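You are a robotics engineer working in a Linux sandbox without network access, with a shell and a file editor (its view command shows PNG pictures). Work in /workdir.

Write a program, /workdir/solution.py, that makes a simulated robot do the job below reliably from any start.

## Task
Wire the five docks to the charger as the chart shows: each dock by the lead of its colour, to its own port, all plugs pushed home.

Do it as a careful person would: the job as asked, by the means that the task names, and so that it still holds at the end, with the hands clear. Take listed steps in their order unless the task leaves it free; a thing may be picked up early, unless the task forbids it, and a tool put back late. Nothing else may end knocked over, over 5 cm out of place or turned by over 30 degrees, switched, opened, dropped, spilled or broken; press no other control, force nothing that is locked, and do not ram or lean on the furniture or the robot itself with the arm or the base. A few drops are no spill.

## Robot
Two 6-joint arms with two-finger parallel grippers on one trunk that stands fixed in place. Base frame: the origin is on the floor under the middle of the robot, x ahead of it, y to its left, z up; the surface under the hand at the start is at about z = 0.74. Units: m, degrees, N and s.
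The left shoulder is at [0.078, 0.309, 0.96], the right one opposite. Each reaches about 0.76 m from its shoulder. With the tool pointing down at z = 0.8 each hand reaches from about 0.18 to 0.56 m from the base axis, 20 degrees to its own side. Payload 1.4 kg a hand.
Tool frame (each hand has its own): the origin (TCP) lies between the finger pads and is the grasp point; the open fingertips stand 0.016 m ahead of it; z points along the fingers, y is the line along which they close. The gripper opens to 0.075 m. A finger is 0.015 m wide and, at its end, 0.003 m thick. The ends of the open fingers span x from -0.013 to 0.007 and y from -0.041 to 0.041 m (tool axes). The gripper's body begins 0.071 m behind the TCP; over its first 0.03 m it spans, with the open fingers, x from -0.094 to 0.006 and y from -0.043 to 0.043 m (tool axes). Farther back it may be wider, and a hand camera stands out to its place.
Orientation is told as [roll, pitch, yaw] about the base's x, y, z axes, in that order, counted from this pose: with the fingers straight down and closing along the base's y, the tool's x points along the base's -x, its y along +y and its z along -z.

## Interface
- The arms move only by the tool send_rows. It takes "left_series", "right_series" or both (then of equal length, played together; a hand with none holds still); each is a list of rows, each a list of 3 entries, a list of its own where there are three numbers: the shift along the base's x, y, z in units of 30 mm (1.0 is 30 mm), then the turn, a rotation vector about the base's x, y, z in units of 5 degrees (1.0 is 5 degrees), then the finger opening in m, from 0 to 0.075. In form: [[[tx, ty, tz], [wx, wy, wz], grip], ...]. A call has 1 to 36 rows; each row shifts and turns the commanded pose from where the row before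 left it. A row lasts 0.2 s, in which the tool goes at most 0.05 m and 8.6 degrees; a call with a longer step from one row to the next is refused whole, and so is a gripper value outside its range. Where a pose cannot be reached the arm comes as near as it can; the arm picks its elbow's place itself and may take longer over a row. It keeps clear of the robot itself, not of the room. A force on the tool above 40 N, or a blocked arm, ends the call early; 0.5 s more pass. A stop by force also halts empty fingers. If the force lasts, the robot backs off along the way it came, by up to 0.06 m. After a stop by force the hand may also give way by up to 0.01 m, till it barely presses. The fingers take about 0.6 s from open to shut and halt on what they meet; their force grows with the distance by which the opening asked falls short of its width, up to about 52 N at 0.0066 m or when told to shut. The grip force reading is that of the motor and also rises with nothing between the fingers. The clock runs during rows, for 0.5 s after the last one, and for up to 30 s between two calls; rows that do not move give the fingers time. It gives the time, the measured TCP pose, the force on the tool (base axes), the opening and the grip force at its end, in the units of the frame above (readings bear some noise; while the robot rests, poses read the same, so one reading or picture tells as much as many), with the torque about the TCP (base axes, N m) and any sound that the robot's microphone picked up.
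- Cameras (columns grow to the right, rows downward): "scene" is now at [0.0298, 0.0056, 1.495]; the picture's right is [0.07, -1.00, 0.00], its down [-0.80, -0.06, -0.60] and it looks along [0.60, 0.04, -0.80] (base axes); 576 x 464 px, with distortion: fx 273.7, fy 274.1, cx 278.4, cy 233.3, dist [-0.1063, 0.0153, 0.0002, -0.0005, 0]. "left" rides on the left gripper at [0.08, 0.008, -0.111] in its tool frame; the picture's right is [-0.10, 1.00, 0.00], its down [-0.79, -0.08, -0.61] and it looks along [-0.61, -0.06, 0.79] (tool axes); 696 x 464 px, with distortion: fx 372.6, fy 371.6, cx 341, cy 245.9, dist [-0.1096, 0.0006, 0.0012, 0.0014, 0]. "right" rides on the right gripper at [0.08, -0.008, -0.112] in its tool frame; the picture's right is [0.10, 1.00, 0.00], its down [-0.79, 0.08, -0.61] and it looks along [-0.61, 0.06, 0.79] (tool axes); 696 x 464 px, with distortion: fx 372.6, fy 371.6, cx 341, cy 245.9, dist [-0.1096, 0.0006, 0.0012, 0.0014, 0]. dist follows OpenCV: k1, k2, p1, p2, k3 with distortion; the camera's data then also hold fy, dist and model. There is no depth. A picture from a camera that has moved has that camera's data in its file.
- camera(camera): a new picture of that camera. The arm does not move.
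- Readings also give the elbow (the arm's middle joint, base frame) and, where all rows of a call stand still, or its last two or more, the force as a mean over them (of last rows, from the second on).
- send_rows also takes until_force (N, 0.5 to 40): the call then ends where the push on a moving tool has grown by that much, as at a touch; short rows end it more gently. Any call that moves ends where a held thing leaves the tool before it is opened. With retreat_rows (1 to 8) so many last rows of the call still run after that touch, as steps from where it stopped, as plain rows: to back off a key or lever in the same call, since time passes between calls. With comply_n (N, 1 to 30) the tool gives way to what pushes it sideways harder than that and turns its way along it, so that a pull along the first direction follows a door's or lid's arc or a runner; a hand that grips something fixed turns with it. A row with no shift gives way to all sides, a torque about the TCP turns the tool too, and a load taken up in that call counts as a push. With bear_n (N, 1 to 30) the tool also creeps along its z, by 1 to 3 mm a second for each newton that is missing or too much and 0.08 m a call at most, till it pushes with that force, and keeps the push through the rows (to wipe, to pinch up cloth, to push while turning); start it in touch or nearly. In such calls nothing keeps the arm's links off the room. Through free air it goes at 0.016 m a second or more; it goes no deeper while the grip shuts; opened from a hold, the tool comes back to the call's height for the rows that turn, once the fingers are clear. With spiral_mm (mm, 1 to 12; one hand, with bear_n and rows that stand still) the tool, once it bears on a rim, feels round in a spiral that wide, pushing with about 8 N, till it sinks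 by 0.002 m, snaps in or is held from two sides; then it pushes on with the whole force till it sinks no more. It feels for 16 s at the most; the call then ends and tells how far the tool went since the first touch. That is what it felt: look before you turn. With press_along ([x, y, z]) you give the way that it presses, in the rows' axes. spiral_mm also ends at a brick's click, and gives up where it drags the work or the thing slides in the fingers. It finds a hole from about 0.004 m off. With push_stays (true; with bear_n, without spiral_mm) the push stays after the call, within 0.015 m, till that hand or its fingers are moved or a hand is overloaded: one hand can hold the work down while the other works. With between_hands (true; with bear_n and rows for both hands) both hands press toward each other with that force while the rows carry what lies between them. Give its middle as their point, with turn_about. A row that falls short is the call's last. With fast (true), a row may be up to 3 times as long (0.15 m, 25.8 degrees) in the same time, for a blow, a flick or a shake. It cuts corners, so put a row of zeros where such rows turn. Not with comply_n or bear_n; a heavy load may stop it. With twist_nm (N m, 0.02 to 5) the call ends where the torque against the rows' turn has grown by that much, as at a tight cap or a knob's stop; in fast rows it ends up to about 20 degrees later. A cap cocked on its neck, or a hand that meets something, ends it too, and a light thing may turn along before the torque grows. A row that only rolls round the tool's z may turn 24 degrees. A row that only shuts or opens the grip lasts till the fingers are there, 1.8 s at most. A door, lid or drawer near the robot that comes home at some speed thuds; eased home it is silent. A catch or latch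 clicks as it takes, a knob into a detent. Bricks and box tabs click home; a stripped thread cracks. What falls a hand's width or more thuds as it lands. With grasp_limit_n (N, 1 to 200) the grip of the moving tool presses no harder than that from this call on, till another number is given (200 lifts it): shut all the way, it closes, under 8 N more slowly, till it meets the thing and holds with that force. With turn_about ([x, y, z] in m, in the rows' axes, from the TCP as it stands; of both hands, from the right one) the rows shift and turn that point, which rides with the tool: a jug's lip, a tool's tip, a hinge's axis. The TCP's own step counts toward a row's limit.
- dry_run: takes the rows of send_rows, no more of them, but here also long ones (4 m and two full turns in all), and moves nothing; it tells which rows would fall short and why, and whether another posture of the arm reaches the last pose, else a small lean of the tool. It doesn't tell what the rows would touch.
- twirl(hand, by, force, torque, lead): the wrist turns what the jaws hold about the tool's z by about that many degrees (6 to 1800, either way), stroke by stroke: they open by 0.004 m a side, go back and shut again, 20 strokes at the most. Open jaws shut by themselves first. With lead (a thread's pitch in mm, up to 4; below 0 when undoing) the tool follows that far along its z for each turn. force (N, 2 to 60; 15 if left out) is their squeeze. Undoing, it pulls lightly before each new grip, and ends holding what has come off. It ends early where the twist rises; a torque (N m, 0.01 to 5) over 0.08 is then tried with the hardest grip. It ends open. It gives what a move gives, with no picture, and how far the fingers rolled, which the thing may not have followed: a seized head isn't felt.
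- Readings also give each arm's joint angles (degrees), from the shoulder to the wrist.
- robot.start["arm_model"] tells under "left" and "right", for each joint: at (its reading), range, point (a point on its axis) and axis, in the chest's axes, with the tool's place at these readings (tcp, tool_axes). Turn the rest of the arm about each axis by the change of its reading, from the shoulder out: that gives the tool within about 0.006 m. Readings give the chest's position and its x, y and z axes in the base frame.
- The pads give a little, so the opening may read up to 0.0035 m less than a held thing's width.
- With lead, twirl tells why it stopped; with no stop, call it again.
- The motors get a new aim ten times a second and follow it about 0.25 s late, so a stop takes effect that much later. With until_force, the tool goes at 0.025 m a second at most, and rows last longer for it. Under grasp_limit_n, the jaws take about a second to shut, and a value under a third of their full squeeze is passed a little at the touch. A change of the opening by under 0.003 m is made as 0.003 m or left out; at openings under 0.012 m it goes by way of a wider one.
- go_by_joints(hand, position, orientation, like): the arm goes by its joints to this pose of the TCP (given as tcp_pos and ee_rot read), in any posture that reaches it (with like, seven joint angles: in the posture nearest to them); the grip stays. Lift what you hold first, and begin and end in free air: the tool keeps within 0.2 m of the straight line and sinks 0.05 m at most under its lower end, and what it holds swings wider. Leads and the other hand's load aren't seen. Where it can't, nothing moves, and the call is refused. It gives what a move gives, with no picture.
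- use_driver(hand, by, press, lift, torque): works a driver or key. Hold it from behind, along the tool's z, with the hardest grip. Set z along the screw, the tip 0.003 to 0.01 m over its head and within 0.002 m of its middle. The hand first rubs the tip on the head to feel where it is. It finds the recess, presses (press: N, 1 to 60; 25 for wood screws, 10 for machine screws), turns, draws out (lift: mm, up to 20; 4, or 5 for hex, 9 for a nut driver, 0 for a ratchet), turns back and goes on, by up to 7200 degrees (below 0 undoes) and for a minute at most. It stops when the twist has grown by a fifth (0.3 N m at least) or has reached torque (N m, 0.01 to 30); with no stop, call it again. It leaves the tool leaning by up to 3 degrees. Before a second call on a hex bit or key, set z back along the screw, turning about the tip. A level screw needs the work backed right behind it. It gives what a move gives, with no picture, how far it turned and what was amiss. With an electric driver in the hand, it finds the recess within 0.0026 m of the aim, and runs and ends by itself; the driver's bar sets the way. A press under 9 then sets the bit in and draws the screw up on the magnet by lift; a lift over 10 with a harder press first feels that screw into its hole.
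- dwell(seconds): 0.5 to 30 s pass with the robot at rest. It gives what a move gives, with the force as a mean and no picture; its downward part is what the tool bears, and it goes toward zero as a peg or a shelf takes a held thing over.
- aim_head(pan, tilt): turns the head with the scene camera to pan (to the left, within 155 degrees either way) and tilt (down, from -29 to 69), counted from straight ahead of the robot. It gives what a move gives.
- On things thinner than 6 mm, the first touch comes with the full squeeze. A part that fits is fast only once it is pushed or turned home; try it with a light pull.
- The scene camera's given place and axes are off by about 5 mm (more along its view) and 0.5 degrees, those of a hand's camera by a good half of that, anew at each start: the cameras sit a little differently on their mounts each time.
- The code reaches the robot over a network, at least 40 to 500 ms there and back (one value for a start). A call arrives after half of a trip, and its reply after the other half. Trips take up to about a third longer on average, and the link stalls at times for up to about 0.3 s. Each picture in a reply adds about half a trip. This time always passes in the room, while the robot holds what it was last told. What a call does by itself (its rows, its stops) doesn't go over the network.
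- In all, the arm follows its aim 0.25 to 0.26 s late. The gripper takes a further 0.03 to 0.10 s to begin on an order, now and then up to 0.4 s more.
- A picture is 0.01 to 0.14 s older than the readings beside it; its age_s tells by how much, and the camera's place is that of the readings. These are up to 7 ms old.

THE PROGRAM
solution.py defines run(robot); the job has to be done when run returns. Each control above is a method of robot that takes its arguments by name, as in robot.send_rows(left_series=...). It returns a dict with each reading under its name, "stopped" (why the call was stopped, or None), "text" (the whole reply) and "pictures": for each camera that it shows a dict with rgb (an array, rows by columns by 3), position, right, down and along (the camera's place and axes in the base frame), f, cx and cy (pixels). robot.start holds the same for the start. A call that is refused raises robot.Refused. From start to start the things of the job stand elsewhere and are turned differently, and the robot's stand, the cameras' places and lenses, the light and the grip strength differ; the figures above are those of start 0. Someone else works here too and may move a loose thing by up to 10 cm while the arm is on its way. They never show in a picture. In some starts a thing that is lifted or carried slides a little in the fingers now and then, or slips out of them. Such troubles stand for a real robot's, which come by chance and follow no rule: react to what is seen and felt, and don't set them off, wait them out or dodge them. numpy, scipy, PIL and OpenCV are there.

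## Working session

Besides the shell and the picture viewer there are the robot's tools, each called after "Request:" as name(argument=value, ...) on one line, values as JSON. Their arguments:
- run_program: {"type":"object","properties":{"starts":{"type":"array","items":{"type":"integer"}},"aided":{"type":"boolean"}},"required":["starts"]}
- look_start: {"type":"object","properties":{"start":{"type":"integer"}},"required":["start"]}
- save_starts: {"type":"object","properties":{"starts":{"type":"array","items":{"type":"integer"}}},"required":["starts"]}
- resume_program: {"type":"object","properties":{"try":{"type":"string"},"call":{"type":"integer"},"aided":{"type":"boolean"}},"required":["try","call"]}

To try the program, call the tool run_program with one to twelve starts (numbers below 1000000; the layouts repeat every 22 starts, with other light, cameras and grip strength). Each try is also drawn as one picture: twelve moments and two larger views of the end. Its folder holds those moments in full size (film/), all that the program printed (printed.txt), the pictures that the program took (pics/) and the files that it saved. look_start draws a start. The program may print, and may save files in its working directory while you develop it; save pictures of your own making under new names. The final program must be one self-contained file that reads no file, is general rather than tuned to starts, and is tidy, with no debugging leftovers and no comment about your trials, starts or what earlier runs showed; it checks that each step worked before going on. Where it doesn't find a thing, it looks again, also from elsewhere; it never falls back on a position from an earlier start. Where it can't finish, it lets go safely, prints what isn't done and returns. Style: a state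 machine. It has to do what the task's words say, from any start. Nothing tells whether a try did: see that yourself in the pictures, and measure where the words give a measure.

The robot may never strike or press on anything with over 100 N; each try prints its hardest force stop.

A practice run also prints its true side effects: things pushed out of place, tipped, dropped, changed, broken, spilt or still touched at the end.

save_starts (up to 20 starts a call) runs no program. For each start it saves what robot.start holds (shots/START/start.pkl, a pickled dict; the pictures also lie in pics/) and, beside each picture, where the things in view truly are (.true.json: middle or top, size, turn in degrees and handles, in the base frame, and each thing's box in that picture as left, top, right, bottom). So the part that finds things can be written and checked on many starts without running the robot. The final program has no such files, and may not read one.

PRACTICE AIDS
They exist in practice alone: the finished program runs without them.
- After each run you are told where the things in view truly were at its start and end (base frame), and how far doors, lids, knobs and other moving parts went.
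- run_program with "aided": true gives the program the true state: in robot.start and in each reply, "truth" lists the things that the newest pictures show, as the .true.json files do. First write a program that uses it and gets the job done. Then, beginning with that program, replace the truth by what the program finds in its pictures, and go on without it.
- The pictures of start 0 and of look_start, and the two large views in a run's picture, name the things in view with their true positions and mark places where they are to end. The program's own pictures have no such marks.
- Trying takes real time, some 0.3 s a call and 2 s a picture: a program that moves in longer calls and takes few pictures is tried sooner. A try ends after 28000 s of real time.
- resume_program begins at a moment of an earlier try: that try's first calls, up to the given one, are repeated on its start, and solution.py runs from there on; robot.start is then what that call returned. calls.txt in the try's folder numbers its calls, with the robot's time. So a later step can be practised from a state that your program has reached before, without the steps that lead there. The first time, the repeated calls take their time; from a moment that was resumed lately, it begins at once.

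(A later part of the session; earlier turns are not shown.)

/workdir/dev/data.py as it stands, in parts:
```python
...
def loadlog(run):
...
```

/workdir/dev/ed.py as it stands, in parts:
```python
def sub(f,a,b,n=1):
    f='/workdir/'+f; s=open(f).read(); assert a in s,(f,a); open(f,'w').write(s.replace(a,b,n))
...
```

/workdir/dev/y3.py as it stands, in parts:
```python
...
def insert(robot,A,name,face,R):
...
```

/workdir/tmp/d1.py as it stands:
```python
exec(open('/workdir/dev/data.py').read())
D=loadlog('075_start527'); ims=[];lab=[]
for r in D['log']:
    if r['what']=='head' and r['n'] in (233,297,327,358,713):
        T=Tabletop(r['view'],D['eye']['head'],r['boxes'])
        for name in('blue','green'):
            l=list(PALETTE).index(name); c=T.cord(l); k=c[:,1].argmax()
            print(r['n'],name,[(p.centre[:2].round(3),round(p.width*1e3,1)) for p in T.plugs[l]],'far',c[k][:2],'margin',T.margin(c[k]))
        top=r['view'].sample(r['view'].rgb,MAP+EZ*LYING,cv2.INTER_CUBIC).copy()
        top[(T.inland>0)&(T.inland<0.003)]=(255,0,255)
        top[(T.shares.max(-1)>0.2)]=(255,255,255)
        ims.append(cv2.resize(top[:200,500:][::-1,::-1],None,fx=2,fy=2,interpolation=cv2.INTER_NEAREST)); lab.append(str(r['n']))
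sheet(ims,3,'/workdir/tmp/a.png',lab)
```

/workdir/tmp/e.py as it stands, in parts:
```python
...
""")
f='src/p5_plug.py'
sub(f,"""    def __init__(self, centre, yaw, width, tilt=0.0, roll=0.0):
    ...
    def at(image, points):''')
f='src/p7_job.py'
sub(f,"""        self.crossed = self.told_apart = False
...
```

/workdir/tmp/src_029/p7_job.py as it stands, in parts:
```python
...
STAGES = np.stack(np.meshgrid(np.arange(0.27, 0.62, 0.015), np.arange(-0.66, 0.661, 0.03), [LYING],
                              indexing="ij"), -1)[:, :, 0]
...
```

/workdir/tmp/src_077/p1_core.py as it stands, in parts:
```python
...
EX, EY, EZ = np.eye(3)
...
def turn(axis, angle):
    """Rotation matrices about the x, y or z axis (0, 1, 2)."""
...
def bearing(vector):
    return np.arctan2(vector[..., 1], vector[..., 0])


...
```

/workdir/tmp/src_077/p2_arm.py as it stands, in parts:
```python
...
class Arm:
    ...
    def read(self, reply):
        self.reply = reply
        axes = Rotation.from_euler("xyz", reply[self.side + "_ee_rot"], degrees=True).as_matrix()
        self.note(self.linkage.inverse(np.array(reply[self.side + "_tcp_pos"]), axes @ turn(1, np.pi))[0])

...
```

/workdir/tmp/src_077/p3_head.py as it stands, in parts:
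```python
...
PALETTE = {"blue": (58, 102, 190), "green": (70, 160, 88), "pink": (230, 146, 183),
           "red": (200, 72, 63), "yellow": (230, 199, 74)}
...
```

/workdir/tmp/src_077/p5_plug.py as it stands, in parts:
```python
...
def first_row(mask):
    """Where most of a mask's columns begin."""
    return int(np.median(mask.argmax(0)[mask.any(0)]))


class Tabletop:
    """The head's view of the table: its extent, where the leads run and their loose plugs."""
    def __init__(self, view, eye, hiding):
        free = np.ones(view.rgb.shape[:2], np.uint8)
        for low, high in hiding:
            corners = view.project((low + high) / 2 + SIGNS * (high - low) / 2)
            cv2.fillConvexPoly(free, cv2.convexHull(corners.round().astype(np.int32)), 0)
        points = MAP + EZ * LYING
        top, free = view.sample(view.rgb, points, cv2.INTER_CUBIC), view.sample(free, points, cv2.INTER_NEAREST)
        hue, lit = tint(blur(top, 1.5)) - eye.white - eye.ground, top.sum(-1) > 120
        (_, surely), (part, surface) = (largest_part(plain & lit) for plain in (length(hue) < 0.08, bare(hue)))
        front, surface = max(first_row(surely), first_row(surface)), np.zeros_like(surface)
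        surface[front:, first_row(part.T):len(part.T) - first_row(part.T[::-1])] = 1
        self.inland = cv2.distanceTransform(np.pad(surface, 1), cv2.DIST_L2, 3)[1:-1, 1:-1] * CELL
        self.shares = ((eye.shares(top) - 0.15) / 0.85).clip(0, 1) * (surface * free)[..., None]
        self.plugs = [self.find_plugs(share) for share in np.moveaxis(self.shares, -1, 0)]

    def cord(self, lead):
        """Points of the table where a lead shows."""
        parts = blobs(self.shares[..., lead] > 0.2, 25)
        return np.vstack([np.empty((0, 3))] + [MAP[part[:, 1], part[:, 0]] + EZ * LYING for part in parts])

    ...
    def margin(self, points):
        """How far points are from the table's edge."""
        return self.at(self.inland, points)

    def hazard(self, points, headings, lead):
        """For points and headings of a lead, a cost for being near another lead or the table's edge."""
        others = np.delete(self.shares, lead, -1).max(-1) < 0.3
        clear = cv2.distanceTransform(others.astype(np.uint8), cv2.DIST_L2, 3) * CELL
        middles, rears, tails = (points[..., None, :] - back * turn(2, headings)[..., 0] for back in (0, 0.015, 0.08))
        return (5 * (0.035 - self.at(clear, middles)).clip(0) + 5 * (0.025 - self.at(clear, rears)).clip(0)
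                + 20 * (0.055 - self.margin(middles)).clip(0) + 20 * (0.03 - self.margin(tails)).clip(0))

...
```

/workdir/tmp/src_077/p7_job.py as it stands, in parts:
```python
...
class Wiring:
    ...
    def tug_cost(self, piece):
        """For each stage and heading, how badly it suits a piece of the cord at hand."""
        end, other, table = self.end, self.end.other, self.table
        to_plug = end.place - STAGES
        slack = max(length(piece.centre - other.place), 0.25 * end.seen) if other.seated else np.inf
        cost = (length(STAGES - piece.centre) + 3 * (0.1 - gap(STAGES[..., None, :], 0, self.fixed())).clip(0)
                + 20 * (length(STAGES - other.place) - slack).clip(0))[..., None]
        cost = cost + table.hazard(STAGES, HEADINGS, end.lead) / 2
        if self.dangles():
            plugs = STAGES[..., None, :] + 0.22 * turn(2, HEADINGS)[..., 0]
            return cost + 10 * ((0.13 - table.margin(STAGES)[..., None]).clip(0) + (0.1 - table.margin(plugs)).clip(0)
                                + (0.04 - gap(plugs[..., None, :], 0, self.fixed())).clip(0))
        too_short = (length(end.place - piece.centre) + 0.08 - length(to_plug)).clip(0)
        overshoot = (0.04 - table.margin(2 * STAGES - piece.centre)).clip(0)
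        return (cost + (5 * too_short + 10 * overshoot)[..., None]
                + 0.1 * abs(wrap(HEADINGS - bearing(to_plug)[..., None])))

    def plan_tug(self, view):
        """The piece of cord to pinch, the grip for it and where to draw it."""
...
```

View /workdir/tmp/a.png

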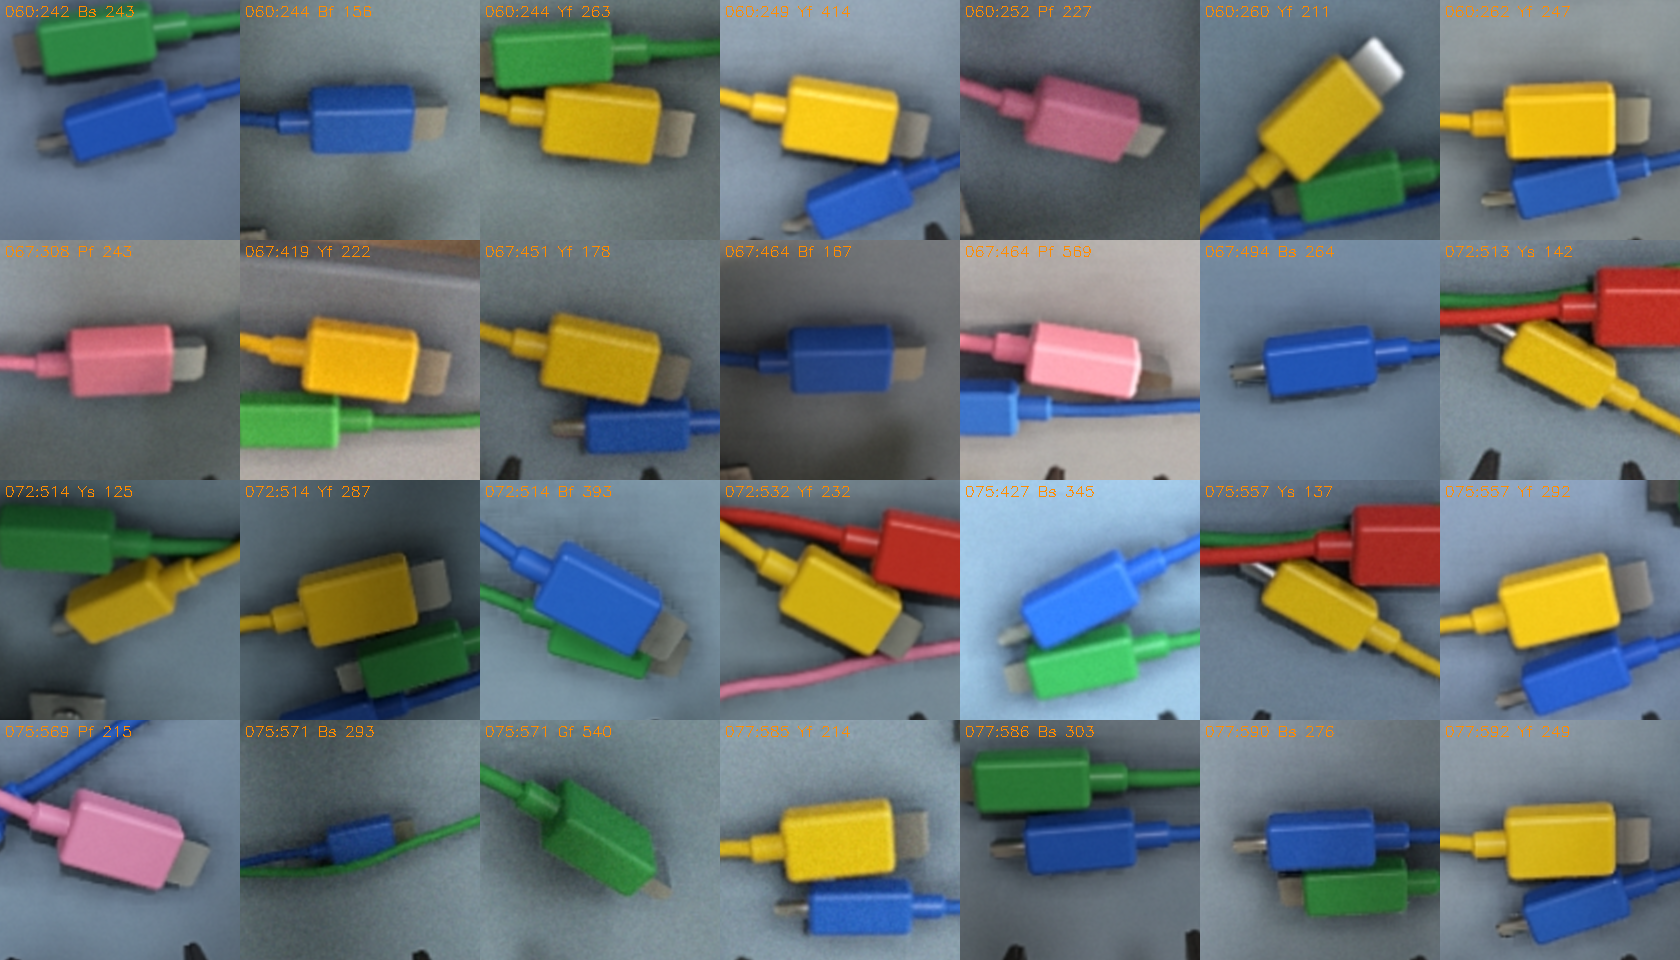

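```bash
cd /workdir && ROWS=170,370 python3 tmp/hv.py 2 077_start590:284,298,321,365,740,968; grep -n "MAP" src/p3_head.py src/p4_hand.py | cut -c1-150
```

```text
src/p3_head.py:20:MAP = np.stack(np.meshgrid(np.arange(0.16, 0.8, CELL), np.arange(-0.75, 0.75, CELL), [0.0],
src/p3_head.py:56:    middle = MAP[60:180:4, 200:550:4] + EZ * TABLE
src/p3_head.py:86:    top = view.sample(view.rgb, MAP + EZ * TABLE)
src/p3_head.py:102:    charger = MAP[tuple(found[0])] + EZ * TABLE
src/p3_head.py:109:    score[MAP[..., 0] > charger[0] + CHARGER[0] / 2] = 0
src/p3_head.py:113:    docks = np.array(sorted((MAP[tuple(at)] + EZ * TABLE for at in found), key=lambda p: -p[1]))
```

View /workdir/tmp/a.png

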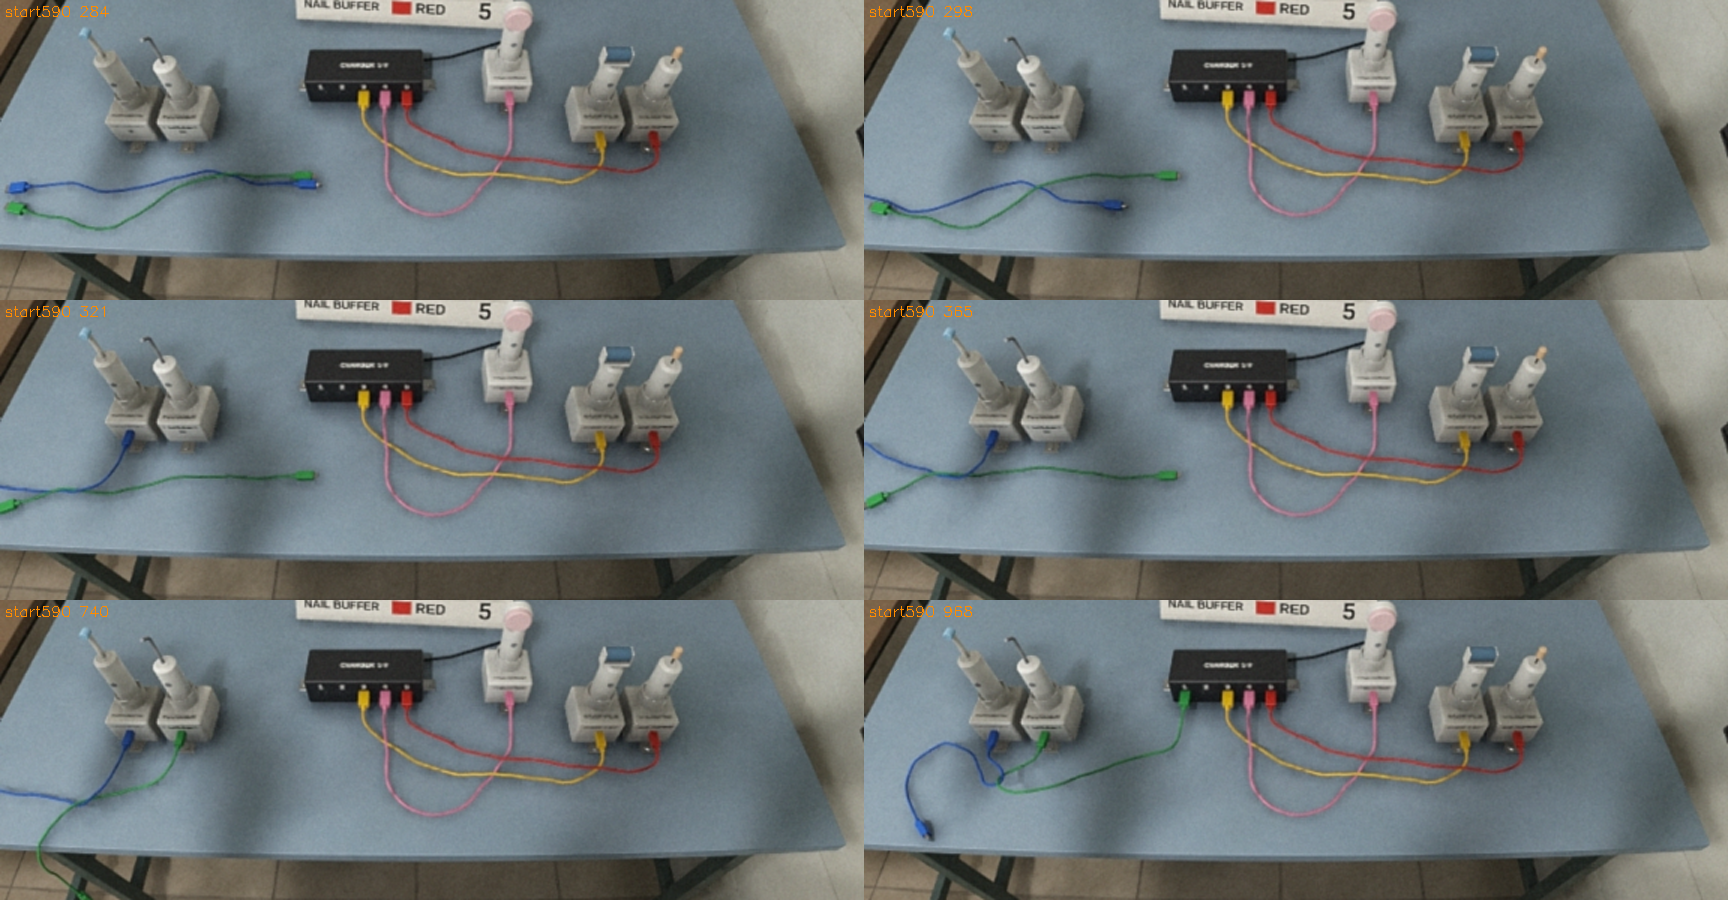

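```bash
cd /workdir && python3 - <<'E'
import sys; sys.path.insert(0,'dev')
from ed import *
f='src/p5_plug.py'
sub(f,'''        front, surface = max(first_row(surely), first_row(surface)), np.zeros_like(surface)
        surface[front:, first_row(part.T):len(part.T) - first_row(part.T[::-1])] = 1
''','''        surface[:first_row(surely)] = 0
        surface[:, :first_row(part.T)] = surface[:, len(part.T) - first_row(part.T[::-1]):] = 0
''')
sub(f,'''    def hazard(self, points, headings, lead):''','''    def run_out(self, point, direction):
        """How far a plug may slide from a point before it nears the table's edge."""
        ahead = np.arange(0, 0.4, 0.01)
        return ahead[np.argmax(np.r_[self.margin(point + np.outer(ahead[:-1], direction)) < 0.03, True])]

    def hazard(self, points, headings, lead):''')
f='src/p7_job.py'
sub(f,'''        overshoot = (0.04 - table.margin(2 * STAGES - piece.centre)).clip(0)
        return (cost + (5 * too_short + 10 * overshoot)[..., None]
''','''        overshoot = (0.04 - table.margin(2 * STAGES - piece.centre)).clip(0)
        along = turn(2, bearing(other.place - piece.centre))[:, 0]
        shove = ((STAGES - piece.centre) @ along - table.run_out(other.place, along)).clip(0) * (not other.seated)
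        return (cost + (5 * too_short + 10 * overshoot + 3 * shove)[..., None]
''')
E
python3 tmp/d1.py 2>/dev/null | head -4; cat > tmp/d5.py <<'E'
exec(open('/workdir/dev/data.py').read())
for run,ns in(('077_start590',(284,298,321,365,787)),('077_start575',(135,168,317))):
  D=loadlog(run)
  for n in ns:
    r=min((r for r in D['log'] if r['what']=='head'),key=lambda r:abs(r['n']-n))
    T=Tabletop(r['view'],D['eye']['head'],r['boxes'])
    for name in('blue','green'):
        l=list(PALETTE).index(name); c=T.cord(l); k=c[:,1].argmax()
        print(run,r['n'],name,[(p.centre[:2].round(3),round(float(T.margin(p.centre)),3),T.run_out(p.centre,EY).round(2)) for p in T.plugs[l]],'far',c[k][:2],'margin %.3f'%T.margin(c[k]))
E
python3 tmp/d5.py
```

```text
233 blue [(array([0.313, 0.596]), np.float32(17.2)), (array([0.299, 0.138]), np.float32(15.2))] far [0.316 0.614] margin 0.042020004
233 green [(array([0.263, 0.236]), np.float32(13.6))] far [0.3   0.656] margin 0.0019100001
297 blue [] far [0.306 0.656] margin 0.0019100001
297 green [(array([0.262, 0.261]), np.float32(14.0))] far [0.29  0.656] margin 0.0019100001
077_start590 284 blue [(array([0.386, 0.659]), 0.038, np.float64(0.01)), (array([0.403, 0.179]), 0.118, np.float64(0.39))] far [0.392 0.678] margin 0.023
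077_start590 284 green [(array([0.35 , 0.646]), 0.033, np.float64(0.01)), (array([0.419, 0.188]), 0.134, np.float64(0.39))] far [0.346 0.664] margin 0.015
077_start590 298 blue [(array([0.366, 0.264]), 0.084, np.float64(0.39))] far [0.368 0.686] margin 0.005
077_start590 298 green [(array([0.349, 0.647]), 0.033, np.float64(0.01)), (array([0.418, 0.185]), 0.134, np.float64(0.39))] far [0.35  0.666] margin 0.015
077_start590 321 blue [] far [0.386 0.694] margin 0.005
077_start590 321 green [(array([0.353, 0.663]), 0.018, np.float64(0.0)), (array([0.418, 0.184]), 0.134, np.float64(0.39))] far [0.356 0.68 ] margin 0.005
077_start590 365 blue [] far [0.468 0.734] margin 0.007
077_start590 365 green [(array([0.363, 0.661]), 0.027, np.float64(0.0)), (array([0.418, 0.186]), 0.132, np.float64(0.39))] far [0.36  0.678] margin 0.008
077_start590 787 blue [] far [0.402 0.702] margin 0.007
077_start590 787 green [] far [0.39  0.454] margin 0.107
077_start575 136 blue [(array([0.376, 0.379]), 0.136, np.float64(0.3)), (array([ 0.393, -0.104]), 0.153, np.float64(0.39))] far [0.376 0.396] margin 0.136
077_start575 136 green [(array([0.307, 0.212]), 0.069, np.float64(0.39))] far [0.314 0.67 ] margin 0.005
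077_start575 168 blue [(array([0.376, 0.379]), 0.136, np.float64(0.3)), (array([ 0.393, -0.104]), 0.153, np.float64(0.39))] far [0.376 0.396] margin 0.136
077_start575 168 green [(array([0.307, 0.212]), 0.069, np.float64(0.39))] far [0.314 0.67 ] margin 0.005
077_start575 317 blue [(array([0.365, 0.624]), 0.07, np.float64(0.05))] far [0.364 0.636] margin 0.059
077_start575 317 green [(array([0.303, 0.221]), 0.069, np.float64(0.39))] far [0.31  0.668] margin 0.005
```

```bash
cd /workdir && sed -n '/^def largest_part/,/def cord/p' src/p5_plug.py; awk 'length>120' src/*.py; ./build.sh; rm -rf tmp/src_078; cp -r src tmp/src_078
```

```text
def largest_part(mask):
    """The largest part of a table map, closed over the cords that cross it, and its convex hull."""
    closed = cv2.morphologyEx(mask.astype(np.uint8), cv2.MORPH_CLOSE, disc(5))
    parts = blobs(cv2.morphologyEx(closed, cv2.MORPH_OPEN, disc(8)), 1)
    if not parts:
        raise Setback("no table in view")
    part = np.zeros_like(closed)
    part[parts[0][:, 1], parts[0][:, 0]] = 1
    return part, cv2.fillConvexPoly(part.copy(), cv2.convexHull(parts[0].astype(np.int32)), 1)


def first_row(mask):
    """Where most of a mask's columns begin."""
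    return int(np.median(mask.argmax(0)[mask.any(0)]))


class Tabletop:
    """The head's view of the table: its extent, where the leads run and their loose plugs."""

    def __init__(self, view, eye, hiding):
        free = np.ones(view.rgb.shape[:2], np.uint8)
        for low, high in hiding:
            corners = view.project((low + high) / 2 + SIGNS * (high - low) / 2)
            cv2.fillConvexPoly(free, cv2.convexHull(corners.round().astype(np.int32)), 0)
        points = MAP + EZ * LYING
        top, free = view.sample(view.rgb, points, cv2.INTER_CUBIC), view.sample(free, points, cv2.INTER_NEAREST)
        hue, lit = tint(blur(top, 1.5)) - eye.white - eye.ground, top.sum(-1) > 120
        (_, surely), (part, surface) = (largest_part(plain & lit) for plain in (length(hue) < 0.08, bare(hue)))
        surface[:first_row(surely)] = 0
        surface[:, :first_row(part.T)] = surface[:, len(part.T) - first_row(part.T[::-1]):] = 0
        self.inland = cv2.distanceTransform(np.pad(surface, 1), cv2.DIST_L2, 3)[1:-1, 1:-1] * CELL
        self.shares = ((eye.shares(top) - 0.15) / 0.85).clip(0, 1) * (surface * free)[..., None]
        self.plugs = [self.find_plugs(share) for share in np.moveaxis(self.shares, -1, 0)]

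    def cord(self, lead):
```

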